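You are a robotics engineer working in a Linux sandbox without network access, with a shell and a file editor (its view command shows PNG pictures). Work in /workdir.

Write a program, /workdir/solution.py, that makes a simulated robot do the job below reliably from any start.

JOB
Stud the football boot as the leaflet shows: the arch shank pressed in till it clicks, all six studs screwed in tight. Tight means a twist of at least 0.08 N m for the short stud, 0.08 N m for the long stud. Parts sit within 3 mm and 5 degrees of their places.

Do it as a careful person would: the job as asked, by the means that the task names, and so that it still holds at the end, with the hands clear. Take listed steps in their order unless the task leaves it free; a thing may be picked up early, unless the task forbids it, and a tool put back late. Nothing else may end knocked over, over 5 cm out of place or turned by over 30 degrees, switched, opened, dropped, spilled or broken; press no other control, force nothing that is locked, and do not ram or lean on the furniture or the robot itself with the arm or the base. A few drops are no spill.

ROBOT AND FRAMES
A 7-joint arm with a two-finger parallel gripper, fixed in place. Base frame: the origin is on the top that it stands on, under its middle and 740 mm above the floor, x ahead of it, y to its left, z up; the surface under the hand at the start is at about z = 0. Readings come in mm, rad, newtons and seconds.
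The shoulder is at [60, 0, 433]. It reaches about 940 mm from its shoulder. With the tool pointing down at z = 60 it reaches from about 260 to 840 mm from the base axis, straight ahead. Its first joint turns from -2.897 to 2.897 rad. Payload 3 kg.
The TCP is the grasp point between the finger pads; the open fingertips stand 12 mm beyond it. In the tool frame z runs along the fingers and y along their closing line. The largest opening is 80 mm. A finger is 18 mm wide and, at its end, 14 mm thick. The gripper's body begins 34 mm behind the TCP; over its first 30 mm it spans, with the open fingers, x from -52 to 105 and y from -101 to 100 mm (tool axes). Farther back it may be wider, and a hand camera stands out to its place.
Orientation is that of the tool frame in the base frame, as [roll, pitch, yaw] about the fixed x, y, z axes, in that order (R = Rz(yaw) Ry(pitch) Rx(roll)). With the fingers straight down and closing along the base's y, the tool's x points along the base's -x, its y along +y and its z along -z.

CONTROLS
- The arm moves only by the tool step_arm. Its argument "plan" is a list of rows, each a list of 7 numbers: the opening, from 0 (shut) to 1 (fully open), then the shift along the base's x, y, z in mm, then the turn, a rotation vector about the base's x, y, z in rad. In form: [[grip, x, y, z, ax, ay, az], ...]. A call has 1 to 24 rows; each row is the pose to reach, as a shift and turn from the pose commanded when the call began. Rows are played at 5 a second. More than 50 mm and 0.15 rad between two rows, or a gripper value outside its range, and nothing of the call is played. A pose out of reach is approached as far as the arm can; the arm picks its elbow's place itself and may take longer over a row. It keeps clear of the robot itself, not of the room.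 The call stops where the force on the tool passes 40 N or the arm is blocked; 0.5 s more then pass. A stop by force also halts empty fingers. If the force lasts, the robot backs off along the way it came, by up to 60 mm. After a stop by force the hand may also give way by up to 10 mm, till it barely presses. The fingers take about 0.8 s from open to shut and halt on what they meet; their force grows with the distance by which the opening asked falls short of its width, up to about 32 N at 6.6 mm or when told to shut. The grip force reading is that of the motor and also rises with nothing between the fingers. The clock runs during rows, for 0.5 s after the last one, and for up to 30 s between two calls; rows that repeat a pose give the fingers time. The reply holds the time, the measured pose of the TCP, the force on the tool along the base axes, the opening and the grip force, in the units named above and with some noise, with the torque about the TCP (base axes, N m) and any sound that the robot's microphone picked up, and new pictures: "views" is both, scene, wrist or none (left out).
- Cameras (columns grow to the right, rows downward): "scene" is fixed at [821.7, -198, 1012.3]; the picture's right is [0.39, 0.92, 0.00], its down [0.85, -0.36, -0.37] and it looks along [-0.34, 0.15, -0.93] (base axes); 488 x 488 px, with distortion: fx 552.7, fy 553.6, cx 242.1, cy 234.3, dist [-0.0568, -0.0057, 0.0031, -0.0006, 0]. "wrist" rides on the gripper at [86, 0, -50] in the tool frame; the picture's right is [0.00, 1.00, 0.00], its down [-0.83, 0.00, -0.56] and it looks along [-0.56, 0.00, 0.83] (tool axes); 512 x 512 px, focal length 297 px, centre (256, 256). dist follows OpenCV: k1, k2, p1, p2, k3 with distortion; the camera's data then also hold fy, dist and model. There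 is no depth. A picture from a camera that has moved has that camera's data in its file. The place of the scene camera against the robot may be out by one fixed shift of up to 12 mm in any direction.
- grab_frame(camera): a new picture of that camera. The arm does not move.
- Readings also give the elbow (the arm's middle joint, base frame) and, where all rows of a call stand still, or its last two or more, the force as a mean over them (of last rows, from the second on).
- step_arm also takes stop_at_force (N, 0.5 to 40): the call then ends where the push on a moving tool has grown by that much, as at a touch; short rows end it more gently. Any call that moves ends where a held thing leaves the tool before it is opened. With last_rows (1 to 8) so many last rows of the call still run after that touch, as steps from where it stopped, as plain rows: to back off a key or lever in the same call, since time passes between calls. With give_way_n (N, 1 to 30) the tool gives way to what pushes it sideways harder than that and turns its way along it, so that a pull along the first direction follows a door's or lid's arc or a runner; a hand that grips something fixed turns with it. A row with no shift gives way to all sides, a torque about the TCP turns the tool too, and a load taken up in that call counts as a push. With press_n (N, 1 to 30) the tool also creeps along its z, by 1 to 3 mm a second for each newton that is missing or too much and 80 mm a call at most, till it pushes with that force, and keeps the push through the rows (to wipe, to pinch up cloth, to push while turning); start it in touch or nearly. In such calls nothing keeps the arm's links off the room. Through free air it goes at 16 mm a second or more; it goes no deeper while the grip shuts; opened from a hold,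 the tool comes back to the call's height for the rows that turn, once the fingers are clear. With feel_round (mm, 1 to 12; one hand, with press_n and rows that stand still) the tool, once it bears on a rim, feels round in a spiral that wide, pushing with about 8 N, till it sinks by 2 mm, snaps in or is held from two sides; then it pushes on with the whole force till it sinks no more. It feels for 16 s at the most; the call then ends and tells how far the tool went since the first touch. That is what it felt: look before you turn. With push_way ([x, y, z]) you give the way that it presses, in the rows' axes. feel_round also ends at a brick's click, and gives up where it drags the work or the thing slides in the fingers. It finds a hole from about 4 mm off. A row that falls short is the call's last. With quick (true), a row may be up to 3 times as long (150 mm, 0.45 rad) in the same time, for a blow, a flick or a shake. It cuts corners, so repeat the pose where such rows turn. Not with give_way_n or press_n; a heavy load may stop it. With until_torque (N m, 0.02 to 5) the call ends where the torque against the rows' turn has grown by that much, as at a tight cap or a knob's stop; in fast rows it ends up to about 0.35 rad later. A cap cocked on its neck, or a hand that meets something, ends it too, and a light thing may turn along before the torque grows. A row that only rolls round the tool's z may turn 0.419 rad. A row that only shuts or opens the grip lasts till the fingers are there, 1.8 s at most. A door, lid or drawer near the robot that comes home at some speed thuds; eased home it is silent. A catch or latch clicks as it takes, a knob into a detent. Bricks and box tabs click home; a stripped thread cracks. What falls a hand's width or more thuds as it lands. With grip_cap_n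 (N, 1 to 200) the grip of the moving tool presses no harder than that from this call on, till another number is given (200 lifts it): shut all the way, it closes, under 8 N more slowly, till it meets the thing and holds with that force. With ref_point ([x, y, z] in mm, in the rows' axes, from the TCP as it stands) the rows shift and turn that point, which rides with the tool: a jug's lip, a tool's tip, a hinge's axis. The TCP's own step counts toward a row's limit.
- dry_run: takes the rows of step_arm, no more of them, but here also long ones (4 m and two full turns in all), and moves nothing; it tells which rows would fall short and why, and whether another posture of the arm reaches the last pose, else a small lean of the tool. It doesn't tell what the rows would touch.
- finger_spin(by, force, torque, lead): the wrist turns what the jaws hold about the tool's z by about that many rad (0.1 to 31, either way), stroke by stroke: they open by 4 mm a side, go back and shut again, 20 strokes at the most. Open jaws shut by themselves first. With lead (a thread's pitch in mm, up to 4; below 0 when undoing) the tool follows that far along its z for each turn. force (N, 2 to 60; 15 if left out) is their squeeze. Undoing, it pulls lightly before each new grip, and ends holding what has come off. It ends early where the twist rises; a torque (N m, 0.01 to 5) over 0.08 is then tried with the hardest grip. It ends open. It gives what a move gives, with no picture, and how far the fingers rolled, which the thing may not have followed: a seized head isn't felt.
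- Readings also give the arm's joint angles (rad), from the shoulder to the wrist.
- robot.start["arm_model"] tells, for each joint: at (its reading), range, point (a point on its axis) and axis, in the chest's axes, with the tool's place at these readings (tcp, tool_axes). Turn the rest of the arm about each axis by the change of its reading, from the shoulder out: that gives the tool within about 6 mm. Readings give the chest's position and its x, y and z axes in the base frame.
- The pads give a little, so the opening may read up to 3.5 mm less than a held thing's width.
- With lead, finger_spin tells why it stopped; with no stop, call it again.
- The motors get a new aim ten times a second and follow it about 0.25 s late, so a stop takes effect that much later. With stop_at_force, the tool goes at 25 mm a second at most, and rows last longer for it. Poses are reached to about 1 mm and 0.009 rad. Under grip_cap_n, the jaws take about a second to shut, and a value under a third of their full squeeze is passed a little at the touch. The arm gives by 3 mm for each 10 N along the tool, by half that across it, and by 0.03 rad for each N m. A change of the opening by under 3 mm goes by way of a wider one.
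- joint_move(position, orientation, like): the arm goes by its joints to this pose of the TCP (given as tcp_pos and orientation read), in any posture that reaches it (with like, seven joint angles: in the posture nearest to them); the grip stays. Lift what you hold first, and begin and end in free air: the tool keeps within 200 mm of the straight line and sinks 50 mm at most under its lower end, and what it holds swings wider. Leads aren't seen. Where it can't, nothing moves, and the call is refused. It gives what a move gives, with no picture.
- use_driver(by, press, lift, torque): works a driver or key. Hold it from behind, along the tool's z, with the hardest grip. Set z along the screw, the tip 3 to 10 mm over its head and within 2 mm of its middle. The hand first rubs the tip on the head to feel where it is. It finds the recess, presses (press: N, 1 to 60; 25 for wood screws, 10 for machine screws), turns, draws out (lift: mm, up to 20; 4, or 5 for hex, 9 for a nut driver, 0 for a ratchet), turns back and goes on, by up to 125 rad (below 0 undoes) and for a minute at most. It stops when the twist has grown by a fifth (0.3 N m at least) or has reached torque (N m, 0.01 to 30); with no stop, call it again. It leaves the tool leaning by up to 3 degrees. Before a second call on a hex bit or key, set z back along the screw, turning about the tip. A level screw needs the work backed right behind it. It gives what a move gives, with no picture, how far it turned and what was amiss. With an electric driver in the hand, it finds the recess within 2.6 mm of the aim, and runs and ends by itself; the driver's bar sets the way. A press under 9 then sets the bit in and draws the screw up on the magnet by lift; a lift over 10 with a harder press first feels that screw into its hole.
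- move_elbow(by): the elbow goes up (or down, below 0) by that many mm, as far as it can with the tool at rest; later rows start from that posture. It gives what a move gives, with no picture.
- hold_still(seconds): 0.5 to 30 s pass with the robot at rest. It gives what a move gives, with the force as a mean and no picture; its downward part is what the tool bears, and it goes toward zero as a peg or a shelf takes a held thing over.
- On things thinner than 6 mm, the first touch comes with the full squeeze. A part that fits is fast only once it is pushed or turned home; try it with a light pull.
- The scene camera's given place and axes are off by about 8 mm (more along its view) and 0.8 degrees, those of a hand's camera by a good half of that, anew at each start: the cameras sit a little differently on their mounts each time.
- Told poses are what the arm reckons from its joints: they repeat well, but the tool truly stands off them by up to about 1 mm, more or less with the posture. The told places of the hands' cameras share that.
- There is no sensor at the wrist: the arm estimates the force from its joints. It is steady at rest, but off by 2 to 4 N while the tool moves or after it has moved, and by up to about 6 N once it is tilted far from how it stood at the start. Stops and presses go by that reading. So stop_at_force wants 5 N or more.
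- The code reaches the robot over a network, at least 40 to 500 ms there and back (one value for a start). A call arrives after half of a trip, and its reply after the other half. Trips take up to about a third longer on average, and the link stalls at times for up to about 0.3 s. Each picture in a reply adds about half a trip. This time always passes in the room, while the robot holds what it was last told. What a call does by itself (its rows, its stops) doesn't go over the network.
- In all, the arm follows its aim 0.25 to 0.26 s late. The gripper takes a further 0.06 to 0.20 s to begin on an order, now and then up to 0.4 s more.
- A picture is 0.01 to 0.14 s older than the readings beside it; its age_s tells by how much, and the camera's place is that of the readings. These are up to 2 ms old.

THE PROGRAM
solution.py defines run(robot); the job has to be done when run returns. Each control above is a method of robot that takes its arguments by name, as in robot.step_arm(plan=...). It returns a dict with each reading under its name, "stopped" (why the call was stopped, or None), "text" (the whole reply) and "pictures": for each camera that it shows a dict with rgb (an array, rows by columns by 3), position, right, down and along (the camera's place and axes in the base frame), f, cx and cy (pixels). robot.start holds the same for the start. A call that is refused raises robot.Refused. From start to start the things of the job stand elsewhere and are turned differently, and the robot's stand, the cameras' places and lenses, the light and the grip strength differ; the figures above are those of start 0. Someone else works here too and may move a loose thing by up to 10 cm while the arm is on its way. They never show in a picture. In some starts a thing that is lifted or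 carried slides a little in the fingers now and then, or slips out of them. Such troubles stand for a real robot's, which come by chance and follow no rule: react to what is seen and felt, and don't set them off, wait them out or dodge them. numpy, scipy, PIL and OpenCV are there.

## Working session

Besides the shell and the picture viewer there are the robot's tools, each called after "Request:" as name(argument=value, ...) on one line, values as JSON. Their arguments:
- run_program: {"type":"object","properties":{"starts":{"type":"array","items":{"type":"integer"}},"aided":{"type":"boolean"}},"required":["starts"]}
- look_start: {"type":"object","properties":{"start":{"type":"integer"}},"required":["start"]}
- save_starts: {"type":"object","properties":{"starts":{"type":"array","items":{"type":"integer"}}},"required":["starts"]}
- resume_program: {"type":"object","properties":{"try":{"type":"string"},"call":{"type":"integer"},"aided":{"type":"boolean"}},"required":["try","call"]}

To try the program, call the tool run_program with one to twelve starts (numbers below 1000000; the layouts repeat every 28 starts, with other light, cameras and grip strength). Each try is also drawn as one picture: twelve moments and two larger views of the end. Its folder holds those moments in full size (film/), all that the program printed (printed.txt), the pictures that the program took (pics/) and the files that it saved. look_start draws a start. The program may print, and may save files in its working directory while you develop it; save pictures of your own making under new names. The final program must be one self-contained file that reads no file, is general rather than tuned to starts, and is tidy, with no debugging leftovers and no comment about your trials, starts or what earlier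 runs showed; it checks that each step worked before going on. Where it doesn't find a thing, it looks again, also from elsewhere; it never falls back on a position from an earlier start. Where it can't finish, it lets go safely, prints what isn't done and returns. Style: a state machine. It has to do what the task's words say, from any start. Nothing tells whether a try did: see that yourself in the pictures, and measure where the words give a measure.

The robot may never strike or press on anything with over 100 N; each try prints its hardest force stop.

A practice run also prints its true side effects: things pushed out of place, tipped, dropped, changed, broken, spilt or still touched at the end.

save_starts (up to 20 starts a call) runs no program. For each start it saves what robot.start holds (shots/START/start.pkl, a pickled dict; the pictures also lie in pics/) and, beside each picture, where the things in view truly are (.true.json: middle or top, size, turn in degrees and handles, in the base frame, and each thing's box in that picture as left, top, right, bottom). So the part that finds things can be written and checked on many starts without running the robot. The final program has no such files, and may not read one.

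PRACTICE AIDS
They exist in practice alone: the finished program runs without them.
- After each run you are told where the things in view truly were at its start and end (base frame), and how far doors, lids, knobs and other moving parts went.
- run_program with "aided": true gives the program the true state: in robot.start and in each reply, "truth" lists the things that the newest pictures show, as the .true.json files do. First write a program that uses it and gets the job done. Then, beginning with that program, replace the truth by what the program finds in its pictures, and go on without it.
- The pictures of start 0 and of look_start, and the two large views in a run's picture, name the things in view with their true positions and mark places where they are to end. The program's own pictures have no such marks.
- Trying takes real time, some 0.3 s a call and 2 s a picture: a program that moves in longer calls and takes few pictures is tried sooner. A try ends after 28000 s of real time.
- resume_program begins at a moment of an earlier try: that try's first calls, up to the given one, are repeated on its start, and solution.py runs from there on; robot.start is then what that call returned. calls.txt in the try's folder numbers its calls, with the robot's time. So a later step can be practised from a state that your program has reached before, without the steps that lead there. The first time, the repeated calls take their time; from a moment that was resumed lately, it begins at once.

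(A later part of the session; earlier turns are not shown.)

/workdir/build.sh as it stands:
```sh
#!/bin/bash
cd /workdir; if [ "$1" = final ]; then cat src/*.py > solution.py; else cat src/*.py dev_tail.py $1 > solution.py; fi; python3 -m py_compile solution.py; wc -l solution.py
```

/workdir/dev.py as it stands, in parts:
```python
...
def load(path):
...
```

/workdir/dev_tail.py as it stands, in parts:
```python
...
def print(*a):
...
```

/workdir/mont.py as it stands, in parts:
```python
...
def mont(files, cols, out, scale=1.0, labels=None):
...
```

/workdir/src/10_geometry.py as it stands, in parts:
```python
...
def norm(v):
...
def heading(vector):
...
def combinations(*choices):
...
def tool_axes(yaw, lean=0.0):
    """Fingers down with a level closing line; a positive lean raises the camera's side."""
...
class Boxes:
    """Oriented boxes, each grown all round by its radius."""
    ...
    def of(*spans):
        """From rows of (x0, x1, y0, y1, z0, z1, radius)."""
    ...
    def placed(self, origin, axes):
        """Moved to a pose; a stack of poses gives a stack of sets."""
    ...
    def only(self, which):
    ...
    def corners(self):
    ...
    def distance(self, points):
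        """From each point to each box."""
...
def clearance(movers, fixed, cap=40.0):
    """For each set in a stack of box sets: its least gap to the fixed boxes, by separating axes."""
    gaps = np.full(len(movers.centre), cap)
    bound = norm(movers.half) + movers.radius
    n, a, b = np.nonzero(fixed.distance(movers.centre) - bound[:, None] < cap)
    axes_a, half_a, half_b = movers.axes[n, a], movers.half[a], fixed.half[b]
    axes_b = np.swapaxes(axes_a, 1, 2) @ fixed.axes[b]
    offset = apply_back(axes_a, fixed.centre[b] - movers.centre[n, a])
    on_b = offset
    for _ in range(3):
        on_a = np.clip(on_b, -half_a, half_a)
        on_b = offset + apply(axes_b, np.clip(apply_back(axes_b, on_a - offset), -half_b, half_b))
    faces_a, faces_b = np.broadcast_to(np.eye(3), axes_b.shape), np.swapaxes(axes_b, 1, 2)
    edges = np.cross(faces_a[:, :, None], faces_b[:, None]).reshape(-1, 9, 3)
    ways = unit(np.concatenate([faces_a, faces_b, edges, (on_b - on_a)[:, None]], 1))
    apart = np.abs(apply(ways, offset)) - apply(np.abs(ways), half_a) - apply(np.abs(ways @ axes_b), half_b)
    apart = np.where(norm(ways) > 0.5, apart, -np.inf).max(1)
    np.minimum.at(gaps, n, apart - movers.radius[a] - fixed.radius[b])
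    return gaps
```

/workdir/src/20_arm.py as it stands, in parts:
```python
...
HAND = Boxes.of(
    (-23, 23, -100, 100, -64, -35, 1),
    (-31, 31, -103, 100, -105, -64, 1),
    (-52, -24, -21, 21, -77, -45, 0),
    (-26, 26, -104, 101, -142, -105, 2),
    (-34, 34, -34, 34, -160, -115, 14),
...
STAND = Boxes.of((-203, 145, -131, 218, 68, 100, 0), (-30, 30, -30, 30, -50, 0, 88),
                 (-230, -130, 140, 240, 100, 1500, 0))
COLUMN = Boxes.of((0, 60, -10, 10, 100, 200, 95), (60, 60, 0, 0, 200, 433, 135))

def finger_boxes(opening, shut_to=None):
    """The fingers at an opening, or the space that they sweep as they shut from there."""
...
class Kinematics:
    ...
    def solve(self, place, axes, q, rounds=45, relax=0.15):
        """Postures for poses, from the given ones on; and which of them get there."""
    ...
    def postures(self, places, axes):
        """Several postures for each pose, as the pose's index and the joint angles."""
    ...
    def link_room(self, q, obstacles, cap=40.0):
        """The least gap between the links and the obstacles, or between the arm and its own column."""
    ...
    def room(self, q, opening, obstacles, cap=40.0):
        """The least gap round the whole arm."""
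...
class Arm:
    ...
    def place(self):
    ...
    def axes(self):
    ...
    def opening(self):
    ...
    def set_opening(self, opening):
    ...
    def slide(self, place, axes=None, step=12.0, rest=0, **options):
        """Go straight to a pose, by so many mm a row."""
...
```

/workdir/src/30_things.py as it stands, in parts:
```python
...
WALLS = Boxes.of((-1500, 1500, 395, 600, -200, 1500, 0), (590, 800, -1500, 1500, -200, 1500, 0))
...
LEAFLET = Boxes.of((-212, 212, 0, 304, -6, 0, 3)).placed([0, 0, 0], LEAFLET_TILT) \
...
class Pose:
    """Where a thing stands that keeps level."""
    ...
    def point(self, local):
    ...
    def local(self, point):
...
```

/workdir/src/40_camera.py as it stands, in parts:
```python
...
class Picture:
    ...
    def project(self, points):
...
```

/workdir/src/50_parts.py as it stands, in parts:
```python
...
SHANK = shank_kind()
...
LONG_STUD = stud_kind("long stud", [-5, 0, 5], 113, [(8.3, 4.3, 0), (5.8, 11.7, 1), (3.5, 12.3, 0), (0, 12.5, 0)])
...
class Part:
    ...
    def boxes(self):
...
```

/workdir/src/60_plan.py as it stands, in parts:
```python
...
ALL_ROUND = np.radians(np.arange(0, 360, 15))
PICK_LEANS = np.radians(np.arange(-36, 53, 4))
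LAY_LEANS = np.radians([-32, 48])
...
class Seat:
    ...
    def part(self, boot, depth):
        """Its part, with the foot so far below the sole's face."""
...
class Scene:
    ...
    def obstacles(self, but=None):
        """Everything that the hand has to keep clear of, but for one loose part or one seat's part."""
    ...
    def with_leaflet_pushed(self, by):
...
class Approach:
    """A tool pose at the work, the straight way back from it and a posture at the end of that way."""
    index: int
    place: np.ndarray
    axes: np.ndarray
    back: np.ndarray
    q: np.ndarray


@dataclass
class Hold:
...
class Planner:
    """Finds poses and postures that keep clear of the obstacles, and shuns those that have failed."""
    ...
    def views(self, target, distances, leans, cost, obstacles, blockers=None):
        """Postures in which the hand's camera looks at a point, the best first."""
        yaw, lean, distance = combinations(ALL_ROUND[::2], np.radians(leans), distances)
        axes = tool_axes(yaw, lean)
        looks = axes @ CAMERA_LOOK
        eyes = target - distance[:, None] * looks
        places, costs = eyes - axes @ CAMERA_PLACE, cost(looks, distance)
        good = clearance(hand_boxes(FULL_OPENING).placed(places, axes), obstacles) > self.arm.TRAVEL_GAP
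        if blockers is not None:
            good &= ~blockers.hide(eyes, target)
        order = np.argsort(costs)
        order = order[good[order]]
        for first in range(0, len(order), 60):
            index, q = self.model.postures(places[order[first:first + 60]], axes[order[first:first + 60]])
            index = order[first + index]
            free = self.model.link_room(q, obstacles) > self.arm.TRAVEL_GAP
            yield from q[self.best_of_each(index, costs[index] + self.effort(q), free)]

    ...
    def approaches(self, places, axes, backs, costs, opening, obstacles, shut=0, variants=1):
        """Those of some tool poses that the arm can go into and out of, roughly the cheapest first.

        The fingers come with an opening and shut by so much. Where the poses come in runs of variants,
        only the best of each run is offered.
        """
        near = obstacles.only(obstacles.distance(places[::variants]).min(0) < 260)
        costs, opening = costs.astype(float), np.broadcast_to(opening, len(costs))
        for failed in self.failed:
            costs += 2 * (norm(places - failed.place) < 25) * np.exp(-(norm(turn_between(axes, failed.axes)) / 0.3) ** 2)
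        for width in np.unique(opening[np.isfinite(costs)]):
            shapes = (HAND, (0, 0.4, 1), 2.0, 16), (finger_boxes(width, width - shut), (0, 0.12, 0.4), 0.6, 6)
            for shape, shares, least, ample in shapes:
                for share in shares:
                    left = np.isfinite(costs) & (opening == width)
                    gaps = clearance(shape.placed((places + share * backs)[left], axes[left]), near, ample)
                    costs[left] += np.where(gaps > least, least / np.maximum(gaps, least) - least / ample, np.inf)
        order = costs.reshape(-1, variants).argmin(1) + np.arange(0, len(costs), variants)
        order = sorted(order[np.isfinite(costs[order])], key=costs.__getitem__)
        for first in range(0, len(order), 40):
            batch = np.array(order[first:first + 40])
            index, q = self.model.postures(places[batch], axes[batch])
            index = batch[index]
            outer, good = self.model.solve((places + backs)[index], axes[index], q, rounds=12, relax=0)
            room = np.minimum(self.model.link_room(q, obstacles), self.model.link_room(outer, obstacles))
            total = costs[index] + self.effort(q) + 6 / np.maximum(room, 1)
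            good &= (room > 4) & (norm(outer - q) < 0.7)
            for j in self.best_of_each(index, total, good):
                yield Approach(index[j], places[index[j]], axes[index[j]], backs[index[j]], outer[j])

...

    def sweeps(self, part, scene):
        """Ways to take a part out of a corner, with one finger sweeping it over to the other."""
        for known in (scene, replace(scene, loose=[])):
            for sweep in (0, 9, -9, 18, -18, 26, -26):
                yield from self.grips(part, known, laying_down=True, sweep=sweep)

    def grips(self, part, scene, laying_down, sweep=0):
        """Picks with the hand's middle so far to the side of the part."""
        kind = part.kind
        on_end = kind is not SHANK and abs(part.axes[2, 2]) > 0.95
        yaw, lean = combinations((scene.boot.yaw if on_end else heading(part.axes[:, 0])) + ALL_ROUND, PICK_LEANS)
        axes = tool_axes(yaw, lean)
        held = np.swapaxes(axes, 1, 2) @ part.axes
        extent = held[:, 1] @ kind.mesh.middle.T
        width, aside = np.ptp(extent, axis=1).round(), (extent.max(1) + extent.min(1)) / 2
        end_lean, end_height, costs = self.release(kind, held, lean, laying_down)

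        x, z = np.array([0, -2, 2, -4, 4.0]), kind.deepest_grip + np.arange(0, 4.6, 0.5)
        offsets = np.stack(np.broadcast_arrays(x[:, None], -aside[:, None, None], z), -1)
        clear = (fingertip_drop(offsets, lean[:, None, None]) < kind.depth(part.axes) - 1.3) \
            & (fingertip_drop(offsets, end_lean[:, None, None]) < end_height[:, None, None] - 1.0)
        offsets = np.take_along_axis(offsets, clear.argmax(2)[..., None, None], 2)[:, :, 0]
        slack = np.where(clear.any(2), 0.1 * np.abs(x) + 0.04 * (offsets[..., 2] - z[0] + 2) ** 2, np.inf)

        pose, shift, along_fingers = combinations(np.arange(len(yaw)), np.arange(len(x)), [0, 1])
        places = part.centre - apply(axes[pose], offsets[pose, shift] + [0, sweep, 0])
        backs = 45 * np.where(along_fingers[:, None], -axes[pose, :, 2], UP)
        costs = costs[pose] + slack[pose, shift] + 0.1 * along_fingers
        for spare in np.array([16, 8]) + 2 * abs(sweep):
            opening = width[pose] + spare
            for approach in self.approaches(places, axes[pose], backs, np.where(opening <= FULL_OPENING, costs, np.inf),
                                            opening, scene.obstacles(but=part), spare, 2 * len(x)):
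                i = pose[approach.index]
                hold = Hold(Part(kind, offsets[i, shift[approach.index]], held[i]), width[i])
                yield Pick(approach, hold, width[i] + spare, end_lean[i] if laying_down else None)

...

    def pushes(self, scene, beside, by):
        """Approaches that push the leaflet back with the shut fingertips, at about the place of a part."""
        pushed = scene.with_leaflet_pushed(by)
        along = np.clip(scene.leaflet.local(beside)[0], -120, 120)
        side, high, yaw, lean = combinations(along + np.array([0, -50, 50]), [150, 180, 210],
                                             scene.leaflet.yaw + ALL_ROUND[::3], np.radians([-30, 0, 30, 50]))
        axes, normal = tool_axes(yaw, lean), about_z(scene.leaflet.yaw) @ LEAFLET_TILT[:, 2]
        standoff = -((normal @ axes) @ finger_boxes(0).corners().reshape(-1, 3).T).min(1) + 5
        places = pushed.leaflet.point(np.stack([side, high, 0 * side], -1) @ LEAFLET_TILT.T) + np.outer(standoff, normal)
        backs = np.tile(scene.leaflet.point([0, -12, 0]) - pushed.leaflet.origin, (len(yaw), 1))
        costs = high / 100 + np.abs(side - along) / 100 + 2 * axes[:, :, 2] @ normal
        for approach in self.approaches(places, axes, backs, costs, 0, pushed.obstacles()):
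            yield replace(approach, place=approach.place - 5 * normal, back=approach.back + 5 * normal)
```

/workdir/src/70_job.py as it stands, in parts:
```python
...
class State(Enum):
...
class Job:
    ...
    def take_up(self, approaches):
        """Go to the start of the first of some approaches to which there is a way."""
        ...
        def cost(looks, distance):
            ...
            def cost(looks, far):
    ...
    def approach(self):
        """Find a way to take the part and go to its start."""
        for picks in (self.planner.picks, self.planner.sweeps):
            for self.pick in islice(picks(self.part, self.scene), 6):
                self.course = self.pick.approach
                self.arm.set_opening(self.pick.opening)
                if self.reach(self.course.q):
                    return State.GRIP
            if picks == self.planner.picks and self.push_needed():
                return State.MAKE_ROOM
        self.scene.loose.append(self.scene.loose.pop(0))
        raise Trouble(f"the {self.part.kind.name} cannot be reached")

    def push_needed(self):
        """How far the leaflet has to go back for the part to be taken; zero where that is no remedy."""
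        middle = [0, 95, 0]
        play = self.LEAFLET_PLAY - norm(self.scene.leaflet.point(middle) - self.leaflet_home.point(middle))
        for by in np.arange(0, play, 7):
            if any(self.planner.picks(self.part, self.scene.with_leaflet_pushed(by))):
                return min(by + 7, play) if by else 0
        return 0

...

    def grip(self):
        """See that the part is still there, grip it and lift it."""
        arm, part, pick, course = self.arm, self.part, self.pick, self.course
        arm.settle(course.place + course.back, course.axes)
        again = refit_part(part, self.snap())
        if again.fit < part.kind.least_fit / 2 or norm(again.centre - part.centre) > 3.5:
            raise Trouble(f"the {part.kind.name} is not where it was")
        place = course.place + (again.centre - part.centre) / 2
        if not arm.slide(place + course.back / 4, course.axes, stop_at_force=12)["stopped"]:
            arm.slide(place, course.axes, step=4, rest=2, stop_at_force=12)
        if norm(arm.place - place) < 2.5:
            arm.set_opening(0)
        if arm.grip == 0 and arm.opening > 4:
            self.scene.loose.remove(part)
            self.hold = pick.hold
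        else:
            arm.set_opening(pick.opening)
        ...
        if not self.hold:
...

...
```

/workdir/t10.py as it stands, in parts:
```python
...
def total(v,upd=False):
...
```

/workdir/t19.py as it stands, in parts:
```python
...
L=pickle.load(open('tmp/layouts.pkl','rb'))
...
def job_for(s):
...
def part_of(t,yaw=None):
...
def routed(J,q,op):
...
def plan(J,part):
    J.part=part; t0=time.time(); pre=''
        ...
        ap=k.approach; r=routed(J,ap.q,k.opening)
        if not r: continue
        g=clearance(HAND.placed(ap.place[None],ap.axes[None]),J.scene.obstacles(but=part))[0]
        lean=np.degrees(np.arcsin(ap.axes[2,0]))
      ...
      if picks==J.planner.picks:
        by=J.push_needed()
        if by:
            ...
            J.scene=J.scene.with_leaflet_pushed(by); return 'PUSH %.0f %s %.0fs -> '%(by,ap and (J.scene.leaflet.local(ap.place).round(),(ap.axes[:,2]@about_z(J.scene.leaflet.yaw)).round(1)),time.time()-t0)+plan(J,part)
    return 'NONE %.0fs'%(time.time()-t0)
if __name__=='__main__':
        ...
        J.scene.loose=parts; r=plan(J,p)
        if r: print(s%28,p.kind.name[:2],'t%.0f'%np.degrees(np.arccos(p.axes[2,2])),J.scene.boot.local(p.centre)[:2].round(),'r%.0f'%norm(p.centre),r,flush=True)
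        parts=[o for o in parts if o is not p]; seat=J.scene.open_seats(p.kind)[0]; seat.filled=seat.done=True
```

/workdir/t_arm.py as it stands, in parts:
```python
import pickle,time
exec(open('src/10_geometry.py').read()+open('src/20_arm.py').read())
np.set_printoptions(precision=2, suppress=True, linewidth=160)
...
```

```bash
cd /workdir && cat > ed.py <<'EOF'
def sub(path, old, new, count=1):
    path='/workdir/'+path if not path.startswith('/') else path
    s=open(path).read(); assert old in s, (path, old[:80]); open(path,'w').write(s.replace(old,new,count))
def between(path, a, b, new):
    path='/workdir/'+path
    s=open(path).read(); i=s.index(a); j=s.index(b,i) if b else len(s); open(path,'w').write(s[:i]+new+s[j:])
EOF
python3 - <<'EOF'
from ed import *
P='src/60_plan.py'
sub('src/20_arm.py','(0, 60, -10, 10, 100, 200, 95), (60, 60, 0, 0, 200, 433, 135)','(0, 60, -10, 10, 100, 200, 87), (60, 60, 0, 0, 200, 433, 127)')
sub(P,'PICK_LEANS = np.radians(np.arange(-36, 53, 4))','PICK_YAWS, PICK_LEANS = np.radians(np.arange(0, 360, 5)), np.radians(np.arange(-36, 53, 4))')
sub(P,'''    q: np.ndarray

''','''    q: np.ndarray
    cost: float

''')
sub(P,'backs[index[j]], outer[j])','backs[index[j]], outer[j], total[j])')
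between(P,'    def sweeps(','        axes = tool_axes(yaw, lean)\n        held','''    def sweeps(self, part, scene):
        """Ways to get a part out of a corner: by its edge or its top, or swept over from one finger to the other."""
        for known in (scene, replace(scene, loose=[])):
            picks = [pick for sweep, higher in product((0, 13, -13, 26, -26), (0, 4))
                     for pick in islice(self.grips(part, known, True, 7.0, sweep, higher), 1)]
            yield from sorted(picks, key=lambda pick: pick.approach.cost + 0.005 * pick.opening)

    def grips(self, part, scene, laying_down, off_middle=4.0, sweep=0, higher=0):
        """Picks with the part up to so far off the pads' middle, and the hand so much aside and higher."""
        kind = part.kind
        on_end = kind is not SHANK and abs(part.axes[2, 2]) > 0.95
        yaw, lean = combinations((scene.boot.yaw if on_end else heading(part.axes[:, 0])) + PICK_YAWS, PICK_LEANS)
''')
sub(P,'x, z = np.array([0, -2, 2, -4, 4.0]), kind.deepest_grip + np.arange(0, 4.6, 0.5)','x, z = off_middle * np.array([0, -0.5, 0.5, -1, 1]), kind.deepest_grip + higher + np.arange(0, 4.6, 0.5)')
sub(P,'0.04 * (offsets[..., 2] - z[0] + 2) ** 2','0.04 * (offsets[..., 2] - z[0] + 2) ** 2 + 0.1 * higher')
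between(P,'    def pushes(','        axes, normal','''    def pushes(self, scene, beside, by):
        """Approaches that push the leaflet back with the shut fingertips, more so at the end near a place."""
        pushed = scene.with_leaflet_pushed(by)
        along = np.clip(1.4 * scene.leaflet.local(beside)[0], -185, 185)
        side, high, yaw, lean = combinations(along * np.array([1, 0.7, 0.4]), [150, 180, 210],
                                             scene.leaflet.yaw + ALL_ROUND[::3], np.radians([-30, 0, 30, 50]))
''')
J='src/70_job.py'
between(J,'    def push_needed','    def grip(self)','''    def leaflet_play(self):
        """How far the leaflet may still go back, and yet be in its place and clear of the wall."""
        now, home, middles = self.scene.leaflet, self.leaflet_home, [[0, 0, 0], [0, 95, 0]]
        behind = now.point([np.clip(3 * now.local(self.part.centre)[0], -210, 210), 193, 0])
        to_wall = self.scene.boot.boxes(WALLS).distance(behind).min()
        return min(self.LEAFLET_PLAY - norm(now.point(middles) - home.point(middles)).max(), to_wall)

    def make_room(self):
        """Slide the leaflet back a little with the fingertips."""
        self.arm.set_opening(0)
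        course = self.take_up(self.planner.pushes(self.scene, self.part.centre, min(self.leaflet_play(), 24)))
        self.arm.slide(course.place, course.axes, step=2.5, rest=1, stop_at_force=12)
        self.arm.slide(course.place + course.back, course.axes, rest=1)
        return State.SURVEY

''')
sub(J,'''            if picks == self.planner.picks and self.push_needed():
                return State.MAKE_ROOM
''','''            if picks == self.planner.picks and self.leaflet_is_in_the_way():
                return State.MAKE_ROOM
''')
sub(J,'''    def leaflet_play(self):''','''    def leaflet_is_in_the_way(self):
        return self.scene.leaflet.boxes(LEAFLET).distance(self.part.centre).min() < 130 and self.leaflet_play() > 5 \\
            and any(self.planner.picks(self.part, self.scene.with_leaflet_pushed(80)))

    def leaflet_play(self):''')
between('t19.py','        by=J.push_needed()','    return \'NONE','''        if J.leaflet_is_in_the_way():
            by=min(J.leaflet_play(),24)
            ap=next((a for a in islice(J.planner.pushes(J.scene,part.centre,by),6) if routed(J,a.q,0)),None)
            lf=J.scene.leaflet; a=lf.local(ap.place)[0]; d=np.sign(a)*(212 if abs(a)>60 else 3000); th=by/(a+d)
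            J.scene.leaflet=Pose(lf.point([93*th,d*th,0]),lf.yaw+th); return 'PUSH %.0f %s %.0fs -> '%(by,lf.local(ap.place).round(),time.time()-t0)+plan(J,part)
''')
sub('t19.py','np.arccos(p.axes[2,2])','np.arccos(p.axes[2,2].clip(-1,1))')
EOF
export OMP_NUM_THREADS=1; ./build.sh; (python3 t19.py 0 3 15 7 11 16 18 25 27 > tmp/o1.txt 2>&1 & python3 t19.py 1 3 15 7 11 16 18 25 27 > tmp/o2.txt 2>&1; wait); cat tmp/o1.txt tmp/o2.txt
```

```text
1684 solution.py
3 sh t0 [ 167. -142.] r172 NONE 44s
3 lo t0 [  85. -146.] r225 lean -8 ins -8 off [ 0. -0.  6.] w18 op34 gap 17 try1 legs10 7s
7 lo t0 [48. 69.] r576 PUSH 24 [185.  84. 138.] 11s -> PUSH 24 [182.  79. 141.] 11s -> PUSH 14 [167.  74. 138.] 13s -> lean -24 ins -24 off [-4.  -0.   9.5] w18 op26 gap 4 try0 legs2 5s
16 sh t0 [87. 79.] r589 PUSH 24 [ 77.  84. 138.] 12s -> lean 48 ins 48 off [ 0.  -0.  10.5] w18 op26 gap 4 try0 legs1 4s
16 sh t90 [189.  84.] r683 lean 24 ins -66 off [ 2. -0.  9.] w18 op34 gap 13 try0 legs1 0s
25 sh t0 [ 20. -60.] r466 lean -28 ins -28 off [ 0. -0.  8.] w17 op33 gap 7 try0 legs1 3s
25 lo t0 [-115.  -28.] r342 NONE 88s
15 sh t0 [187. -87.] r193 lean -16 LAY -16 off [-3.5  0.  10. ] w18 op78 gap 4 try1 legs4 20s
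11 sh t0 [114.   1.] r624 lean -28 ins -28 off [-4. -0. 10.] w18 op34 gap 4 try0 legs1 2s
11 sh t0 [40. 90.] r609 PUSH 24 [-31.  82. 139.] 9s -> lean -4 ins -4 off [-2. -0.  6.] w17 op33 gap 4 try0 legs3 2s
18 sh t180 [63. 78.] r660 lean -32 LAY 48 off [ 0.  -0.   8.5] w18 op34 gap 6 try0 legs2 2s
18 lo t0 [-92.  56.] r523 PUSH 24 [-108.   82.  139.] 8s -> lean -24 ins -24 off [-4.  -0.   9.5] w18 op34 gap 3 try0 legs2 2s
27 ar t0 [  35. -110.] r540 lean -24 ins -24 off [ 0.  -0.  12.5] w17 op33 gap 8 try0 legs2 0s
27 sh t0 [-79.  57.] r505 PUSH 24 [ 79.  82. 139.] 9s -> lean -28 ins -28 off [ 0. -0.  8.] w18 op34 gap 4 try0 legs2 2s
```

```bash
cd /workdir && cat > t21.py <<'EOF'
from t19 import *
cases=[(3,167,-142),(15,187,-87),(25,-115,-28)]
def dbg(self, places, axes, backs, costs, opening, obstacles, shut=0, variants=1):
    costs=costs.astype(float); ok=np.isfinite(costs); w=np.median(opening[ok]) if ok.any() else 0
    if not ok.any(): return []
    P,A,B=places[ok],axes[ok],backs[ok]; near=obstacles.only(obstacles.distance(P[::50]).min(0)<260)
    H=np.array([clearance(HAND.placed(P+s*B,A),near,12) for s in (0,.4,1)]); F=np.array([clearance(finger_boxes(w,w-shut).placed(P+s*B,A),near,6) for s in (0,.12,.4)])
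    g=np.minimum(H.min(0),F.min(0)+1.4); o=np.argsort(-g)[:300]; o=o[g[o]>min(g.max()-2,2)]
    i,q=self.model.postures(P[o],A[o]); i=o[i]
    if not len(q): print('   noik',w); return []
    outer,good=self.model.solve((P+B)[i],A[i],q,rounds=12,relax=0)
    r=np.array([self.model.link_room(x,ob) for x in (q,outer) for ob in (obstacles,Boxes.of())])
    j=np.argmax(np.minimum(g[i],r.min(0)-2)-20*~good)
    print('   w',w,'best hand alone',g.max().round(1),'| yaw %.0f lean %.0f'%(np.degrees(heading(A[i[j]][:,1])-np.pi/2-b.yaw)%360,np.degrees(np.arcsin(A[i[j]][2,0]))),'H',H[:,i[j]].round(1),'F',F[:,i[j]].round(1),'links',r[:,j].round(),good[j],norm(outer-q)[j].round(2),q[j]); return []
Planner.approaches=dbg
for s,x,y in cases[int(sys.argv[1]):int(sys.argv[2])]:
  J=job_for(112+s); parts=[part_of(t) for t in L[112+s]['parts'][:7]]; p=min(parts,key=lambda p:norm(J.scene.boot.local(p.centre)[:2]-[x,y])); b=J.scene.boot
  J.scene.loose=[o for o in parts if o.kind is LONG_STUD]
  print(s)
  for sweep,hi in ((0,0),(0,4),(26,4),(-26,4),(-26,7)): print(' ',sweep,hi); list(J.planner.grips(p,J.scene,True,7.0,sweep,hi))
EOF
export OMP_NUM_THREADS=1; python3 t21.py 0 2 > tmp/o1.txt & python3 t21.py 2 3 > tmp/o2.txt; wait; cat tmp/o1.txt tmp/o2.txt
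```

```text
3
  0 0
   w 34.0 best hand alone 5.4 | yaw 330 lean -28 H [4 5 5] F [1 6 6] links [5. 5. 8. 8.] True 0.6 [ 0.59  0.83 -0.13  2.79  1.52  0.2   1.79]
   w 26.0 best hand alone 5.4 | yaw 330 lean -28 H [4 5 5] F [1 6 6] links [5. 5. 8. 8.] True 0.6 [ 0.59  0.83 -0.13  2.79  1.52  0.2   1.79]
  0 4
   w 34.0 best hand alone 7.0 | yaw 330 lean -28 H [4 5 5] F [1 6 6] links [5. 5. 8. 8.] True 0.6 [ 0.59  0.83 -0.13  2.79  1.52  0.2   1.79]
   w 26.0 best hand alone 7.0 | yaw 330 lean -28 H [4 5 5] F [1 6 6] links [5. 5. 8. 8.] True 0.6 [ 0.59  0.83 -0.13  2.79  1.52  0.2   1.79]
  26 4
   w 78.0 best hand alone 7.0 | yaw 315 lean -24 H [ 4 11  6] F [2 6 6] links [5. 5. 4. 4.] True 0.69 [-0.38  0.93  0.49  2.8   1.38 -0.39  1.87]
  -26 4
   w 78.0 best hand alone 7.4 | yaw 330 lean -24 H [3 6 4] F [2 6 6] links [ 6.  6. -7. -7.] True 1.08 [-0.22  0.87  0.29  2.81  1.28 -0.34  1.7 ]
  -26 7
   w 78.0 best hand alone 7.4 | yaw 315 lean -32 H [3 9 6] F [6 6 6] links [  1.   7. -10. -10.] True 0.43 [ 0.85  0.92 -0.47  2.8   1.49  0.6   1.94]
15
  0 0
   w 34.0 best hand alone 5.0 | yaw 300 lean -20 H [6 6 7] F [2 6 6] links [9. 9. 7. 7.] True 0.79 [-0.44  0.8  -0.09  2.69 -2.04  0.03 -1.35]
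   w 26.0 best hand alone 5.0 | yaw 300 lean -20 H [6 6 7] F [2 6 6] links [9. 9. 7. 7.] True 0.79 [-0.44  0.8  -0.09  2.69 -2.04  0.03 -1.35]
  0 4
   w 34.0 best hand alone 6.0 | yaw 295 lean -16 H [ 6  7 12] F [4 6 6] links [9. 9. 6. 6.] True 0.52 [-0.61  0.79  0.03  2.69 -2.19  0.1  -1.18]
   w 26.0 best hand alone 6.0 | yaw 295 lean -16 H [ 6  7 12] F [4 6 6] links [9. 9. 6. 6.] True 0.52 [-0.61  0.79  0.03  2.69 -2.19  0.1  -1.18]
  26 4
   w 78.0 best hand alone 7.0 | yaw 125 lean 28 H [7 7 6] F [6 6 6] links [-36. -36. -36. -36.] True 0.53 [-0.48  0.71 -0.1   2.84 -1.16  0.13  0.79]
  -26 4
   w 78.0 best hand alone 7.4 | yaw 305 lean -20 H [ 9 12 12] F [5 6 6] links [12. 12. 11. 11.] True 0.93 [-0.42  0.78 -0.17  2.7  -1.97  0.01 -1.56]
  -26 7
   w 78.0 best hand alone 7.4 | yaw 305 lean -20 H [10 12 12] F [6 6 6] links [12. 12. 11. 11.] True 0.93 [-0.39  0.77 -0.19  2.71 -1.95 -0.01 -1.57]
25
  0 0
   w 34.0 best hand alone -5.0 | yaw 45 lean -20 H [-5 -4 -4] F [-5  0  6] links [12. 22.  9.  9.] True 0.22 [-0.36  1.28  0.74  2.62 -2.59  0.71  1.05]
   w 26.0 best hand alone -5.0 | yaw 45 lean -20 H [-5 -4 -4] F [-5  0  6] links [12. 22.  9.  9.] True 0.22 [-0.36  1.28  0.74  2.62 -2.59  0.71  1.05]
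  0 4
   w 34.0 best hand alone -4.0 | yaw 45 lean -24 H [-4 -1 -4] F [-4  1  6] links [ 2. 15.  0.  0.] True 0.22 [-0.44  1.34  0.73  2.63 -2.68  0.71  1.02]
   w 26.0 best hand alone -4.0 | yaw 45 lean -24 H [-4 -1 -4] F [-4  1  6] links [ 2. 15.  0.  0.] True 0.22 [-0.44  1.34  0.73  2.63 -2.68  0.71  1.02]
  26 4
   w 78.0 best hand alone -1.0 | yaw 235 lean 20 H [ 0  0 -1] F [-2  2  6] links [12. 25. 23. 23.] True 0.22 [-0.27  1.26  0.74  2.62 -2.54  0.67 -2.2 ]
  -26 4
   w 78.0 best hand alone 0.0 | yaw 185 lean 20 H [0 0 1] F [0 4 6] links [40. 40. 40. 40.] True 0.24 [ 0.32  0.81  0.56  2.62 -2.59  0.64 -0.73]
  -26 7
   w 78.0 best hand alone 0.0 | yaw 185 lean 12 H [0 0 1] F [1 1 5] links [40. 40. 40. 40.] True 0.23 [ 0.47  0.75  0.43  2.55 -2.44  0.42 -0.79]
```

```bash
cd /workdir && python3 - <<'EOF'
from ed import *
P='src/60_plan.py'
sub('src/10_geometry.py','gaps = np.full(len(movers.centre), cap)','gaps = np.full(len(movers.centre), float(cap))')
sub(P,'pose, shift, along_fingers = combinations(np.arange(len(yaw)), np.arange(len(x)), [0, 1])','pose, along_fingers, shift = combinations(np.arange(len(yaw)), [0, 1], np.arange(len(x)))')
sub(P,'spare, 2 * len(x))','spare, len(x))')
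sub(P,'(norm(outer - q) < 0.7)','(norm(outer - q) < 1.0)')
sub('t19.py','        if not r: continue\n','        if not r: print("   noway",picks.__name__,k.opening,ap.q,ap.cost.round(2),J.arm.model.room(ap.q[None],k.opening,J.scene.obstacles())); continue\n')
EOF
export OMP_NUM_THREADS=1; python3 t21.py 2 3 > tmp/o3.txt; (python3 t19.py 0 3 15 > tmp/o1.txt 2>&1 & python3 t19.py 1 3 15 > tmp/o2.txt 2>&1; wait); cat tmp/o3.txt tmp/o1.txt tmp/o2.txt
```

```text
25
  0 0
   w 34.0 best hand alone -5.7 | yaw 45 lean -20 H [-5.7 -4.3 -4.3] F [-5.4  0.   6. ] links [12. 22.  9.  9.] True 0.22 [-0.36  1.28  0.74  2.62 -2.59  0.71  1.05]
   w 26.0 best hand alone -5.7 | yaw 45 lean -20 H [-5.7 -4.3 -4.3] F [-5.4  0.   6. ] links [12. 22.  9.  9.] True 0.22 [-0.36  1.28  0.74  2.62 -2.59  0.71  1.05]
  0 4
   w 34.0 best hand alone -4.5 | yaw 45 lean -24 H [-4.5 -2.  -4.3] F [-4.2  1.2  6. ] links [ 2. 15.  0.  0.] True 0.22 [-0.44  1.34  0.73  2.63 -2.68  0.71  1.02]
   w 26.0 best hand alone -4.5 | yaw 45 lean -24 H [-4.5 -2.  -4.3] F [-4.2  1.2  6. ] links [ 2. 15.  0.  0.] True 0.22 [-0.44  1.34  0.73  2.63 -2.68  0.71  1.02]
  26 4
   w 78.0 best hand alone -1.5 | yaw 235 lean 16 H [-1.5 -0.6  6.7] F [-2.5  2.7  6. ] links [39. 40. 40. 40.] True 0.23 [-0.01  1.07  0.7   2.58 -2.47  0.55 -1.99]
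  -26 4
   w 78.0 best hand alone 0.3 | yaw 180 lean 20 H [0.5 0.5 0.3] F [-0.8  1.3  6. ] links [40. 40. 40. 40.] True 0.24 [ 0.46  0.76  0.48  2.61 -2.57  0.61 -0.56]
  -26 7
   w 78.0 best hand alone -0.0 | yaw 180 lean 16 H [ 0.2 -0.  -0. ] F [0.2 0.2 4.2] links [40. 40. 40. 40.] True 0.23 [ 0.47  0.74  0.46  2.59 -2.49  0.52 -0.63]
   noway sweeps 34.0 [ 0.9   0.67 -0.4   2.9   1.29  0.38  2.04] 5.34 [5.11]
3 sh t0 [ 167. -142.] r172 lean -28 LAY -28 off [-7.   0.  10.5] w18 op34 gap 4 try1 legs9 32s
   noway picks 34.0 [ 0.02  0.72 -0.48  2.76 -1.84 -0.3  -1.4 ] 3.73 [6.51]
15 sh t0 [187. -87.] r193 lean -20 ins -20 off [4. 0. 6.] w18 op34 gap 9 try1 legs6 7s
```

```bash
cd /workdir && cat > t22.py <<'EOF'
from dev import *
D=load('runs/016_start137/log.pkl'); b=D['boot']; ims=[];lab=[]
def draw(im,P,boxes,col):
    for c in boxes.corners():
        uv=P.project(c)
        if ((c-P.eye)@P.axes[:,2]).min()<20: continue
        for i in range(8):
            for k in (1,2,4):
                if i&k==0: cv2.line(im,tuple((uv[i]).round().astype(int)),tuple((uv[i|k]).round().astype(int)),col,1)
tgt=np.array([154,305,10.])
for n,l in enumerate(D['log']):
    P=l['P']
    if norm(P.project(np.array([145,218,90.]))-256)<260 and norm(P.eye-tgt)<420:
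        im=P.rgb.astype(np.uint8)[...,::-1].copy(); im=(255*(im/255.)**0.6).astype(np.uint8); draw(im,P,STAND.only([0]),(0,255,0)); ims.append(im); lab.append('%d %s'%(n,l['name']))
print(len(ims)); mont(ims[-6:],3,'tmp/a.png',1,lab[-6:])
print(b, b.local(np.array([145,218,0.])), np.degrees(b.yaw))
EOF
python3 t22.py
```

```text
12
Pose(origin=array([215.53, 406.38, 128.76]), yaw=np.float64(0.7831918844147688)) [-182.9   -83.74 -128.76] 44.87358952586405
```

View /workdir/tmp/a.png

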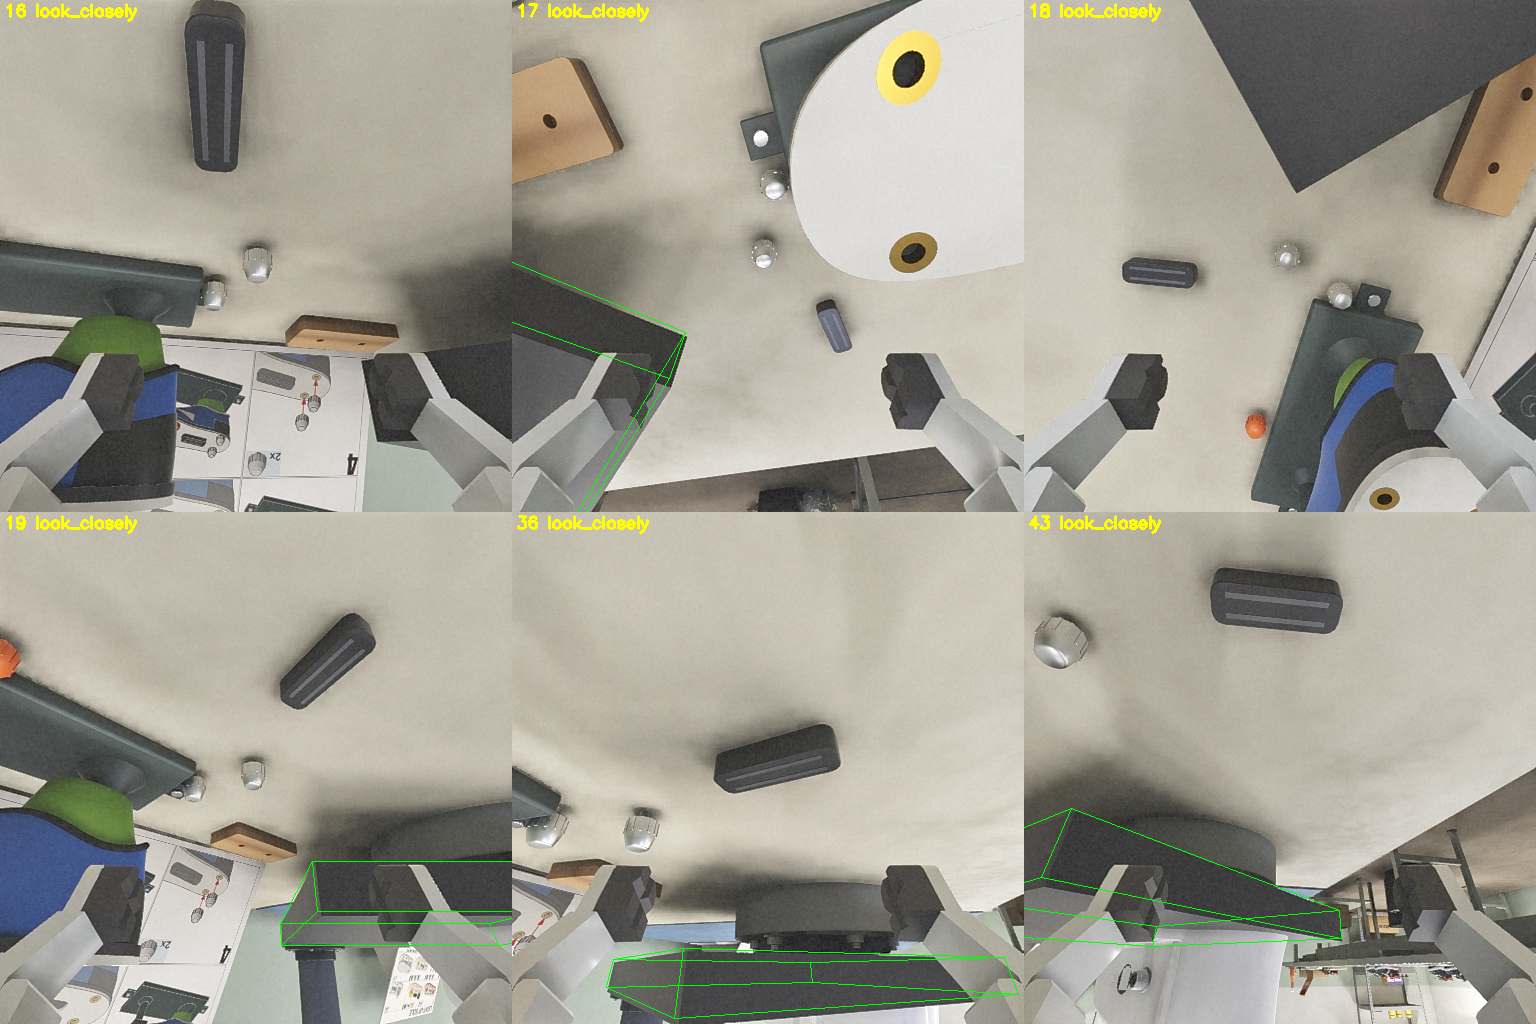

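```bash
cd /workdir && ./build.sh
```

```text
1684 solution.py
```

Request:
run_program(starts=[112,113,115,123], aided=true)

```text
start 112: the program ran to its end; ended at 4636 s after 1977 calls; force stops 16, the hardest at 40 N; side effects: none; picture: runs/020_start112/film.png
truly, at the start (base frame, mm): arch shank middle [313.0, -53.0, 6.0], turned -146.0 degrees; short stud middle [848.0, 127.0, 10.0], turned 32.0 degrees; short stud middle [673.0, 142.0, 10.0], turned -156.0 degrees; short stud middle [862.0, 75.0, 10.0], turned 132.0 degrees; short stud middle [549.0, 126.0, 10.0], turned 105.0 degrees; long stud middle [270.0, -129.0, 11.0], turned -33.0 degrees; long stud middle [368.0, 165.0, 11.0], turned 110.0 degrees; leaflet middle [416.0, 319.0, 133.0], turned 3.0 degrees; short oak holder middle [240.0, 75.0, 7.0], turned 0.0 degrees
truly, at the end (base frame, mm): arch shank middle [463.0, 36.0, 130.0], turned 180.0 degrees; short stud middle [516.0, 62.0, 131.0], turned 28.0 degrees; short stud middle [563.0, 11.0, 131.0], turned -171.0 degrees; short stud middle [563.0, 56.0, 131.0], turned 118.0 degrees; short stud middle [516.0, 9.0, 131.0], turned 105.0 degrees; long stud middle [471.0, -180.0, 9.0], turned -77.0 degrees; long stud middle [492.0, -187.0, 9.0], turned 166.0 degrees; leaflet middle [416.0, 319.0, 133.0], turned 3.0 degrees; short oak holder middle [240.0, 75.0, 7.0], turned 0.0 degrees

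start 113: the program ran to its end; ended at 3374 s after 1441 calls; force stops 5, the hardest at 40 N; side effects: none; picture: runs/020_start113/film.png
truly, at the start (base frame, mm): arch shank middle [277.0, 296.0, 6.0], turned 90.0 degrees; short stud middle [693.0, 450.0, 10.0], turned -83.0 degrees; short stud middle [533.0, 390.0, 10.0], turned 44.0 degrees; short stud middle [792.0, 263.0, 10.0], turned 41.0 degrees; short stud middle [664.0, 209.0, 10.0], turned -52.0 degrees; long stud middle [389.0, 175.0, 11.0], turned 129.0 degrees; long stud middle [521.0, 179.0, 11.0], turned -124.0 degrees; leaflet middle [440.0, 546.0, 133.0], turned 2.0 degrees; short oak holder middle [190.0, 325.0, 7.0], turned 0.0 degrees
truly, at the end (base frame, mm): arch shank middle [413.0, 286.0, 130.0], turned 0.0 degrees; short stud middle [513.0, 261.0, 131.0], turned -85.0 degrees; short stud middle [466.0, 312.0, 131.0], turned 35.0 degrees; short stud middle [513.0, 306.0, 131.0], turned 57.0 degrees; short stud middle [466.0, 259.0, 131.0], turned -51.0 degrees; long stud middle [362.0, 264.0, 139.0], turned -80.0 degrees; long stud middle [362.0, 306.0, 133.0], turned -135.0 degrees; leaflet middle [440.0, 572.0, 133.0], turned -3.0 degrees; short oak holder middle [190.0, 325.0, 7.0], turned 0.0 degrees

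start 115: the program ran to its end; ended at 3704 s after 1432 calls; force stops 8, the hardest at 45 N; side effects: none; picture: runs/020_start115/film.png
truly, at the start (base frame, mm): arch shank middle [410.0, 123.0, 6.0], turned 63.0 degrees; short stud middle [241.0, 70.0, 10.0], turned 86.0 degrees; short stud middle [317.0, -151.0, 10.0], turned -50.0 degrees; short stud middle [168.0, -36.0, 10.0], turned -116.0 degrees; short stud middle [272.0, -226.0, 10.0], turned 64.0 degrees; long stud middle [223.0, 25.0, 11.0], turned 33.0 degrees; long stud middle [450.0, -130.0, 11.0], turned -55.0 degrees; leaflet middle [616.0, -166.0, 133.0], turned -137.0 degrees
truly, at the end (base frame, mm): arch shank middle [405.0, 1.0, 130.0], turned 45.0 degrees; short stud middle [386.0, -55.0, 131.0], turned 160.0 degrees; short stud middle [349.0, -84.0, 131.0], turned 34.0 degrees; short stud middle [317.0, -52.0, 131.0], turned 17.0 degrees; short stud middle [349.0, -18.0, 131.0], turned -2.0 degrees; long stud middle [455.0, 23.0, 139.0], turned 44.0 degrees; long stud middle [434.0, 23.0, 138.0], turned 71.0 degrees; leaflet middle [633.0, -184.0, 133.0], turned -138.0 degrees

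start 123: the program ran to its end; ended at 4472 s after 2483 calls; force stops 11, the hardest at 46 N; side effects: none; picture: runs/020_start123/film.png
truly, at the start (base frame, mm): arch shank middle [79.0, 338.0, 6.0], turned 141.0 degrees; short stud middle [554.0, 286.0, 17.0], turned -27.0 degrees; short stud middle [603.0, 222.0, 10.0], turned 16.0 degrees; short stud middle [480.0, 375.0, 10.0], turned 53.0 degrees; short stud middle [575.0, 380.0, 10.0], turned 169.0 degrees; long stud middle [485.0, 155.0, 11.0], turned 63.0 degrees; long stud middle [300.0, 134.0, 11.0], turned 83.0 degrees
truly, at the end (base frame, mm): arch shank middle [413.0, 286.0, 130.0], turned 0.0 degrees; short stud middle [466.0, 312.0, 131.0], turned -18.0 degrees; short stud middle [513.0, 261.0, 131.0], turned 31.0 degrees; short stud middle [513.0, 306.0, 131.0], turned 59.0 degrees; short stud middle [466.0, 259.0, 131.0], turned 156.0 degrees; long stud middle [362.0, 306.0, 139.0], turned -106.0 degrees; long stud middle [362.0, 264.0, 139.0], turned -86.0 degrees
```

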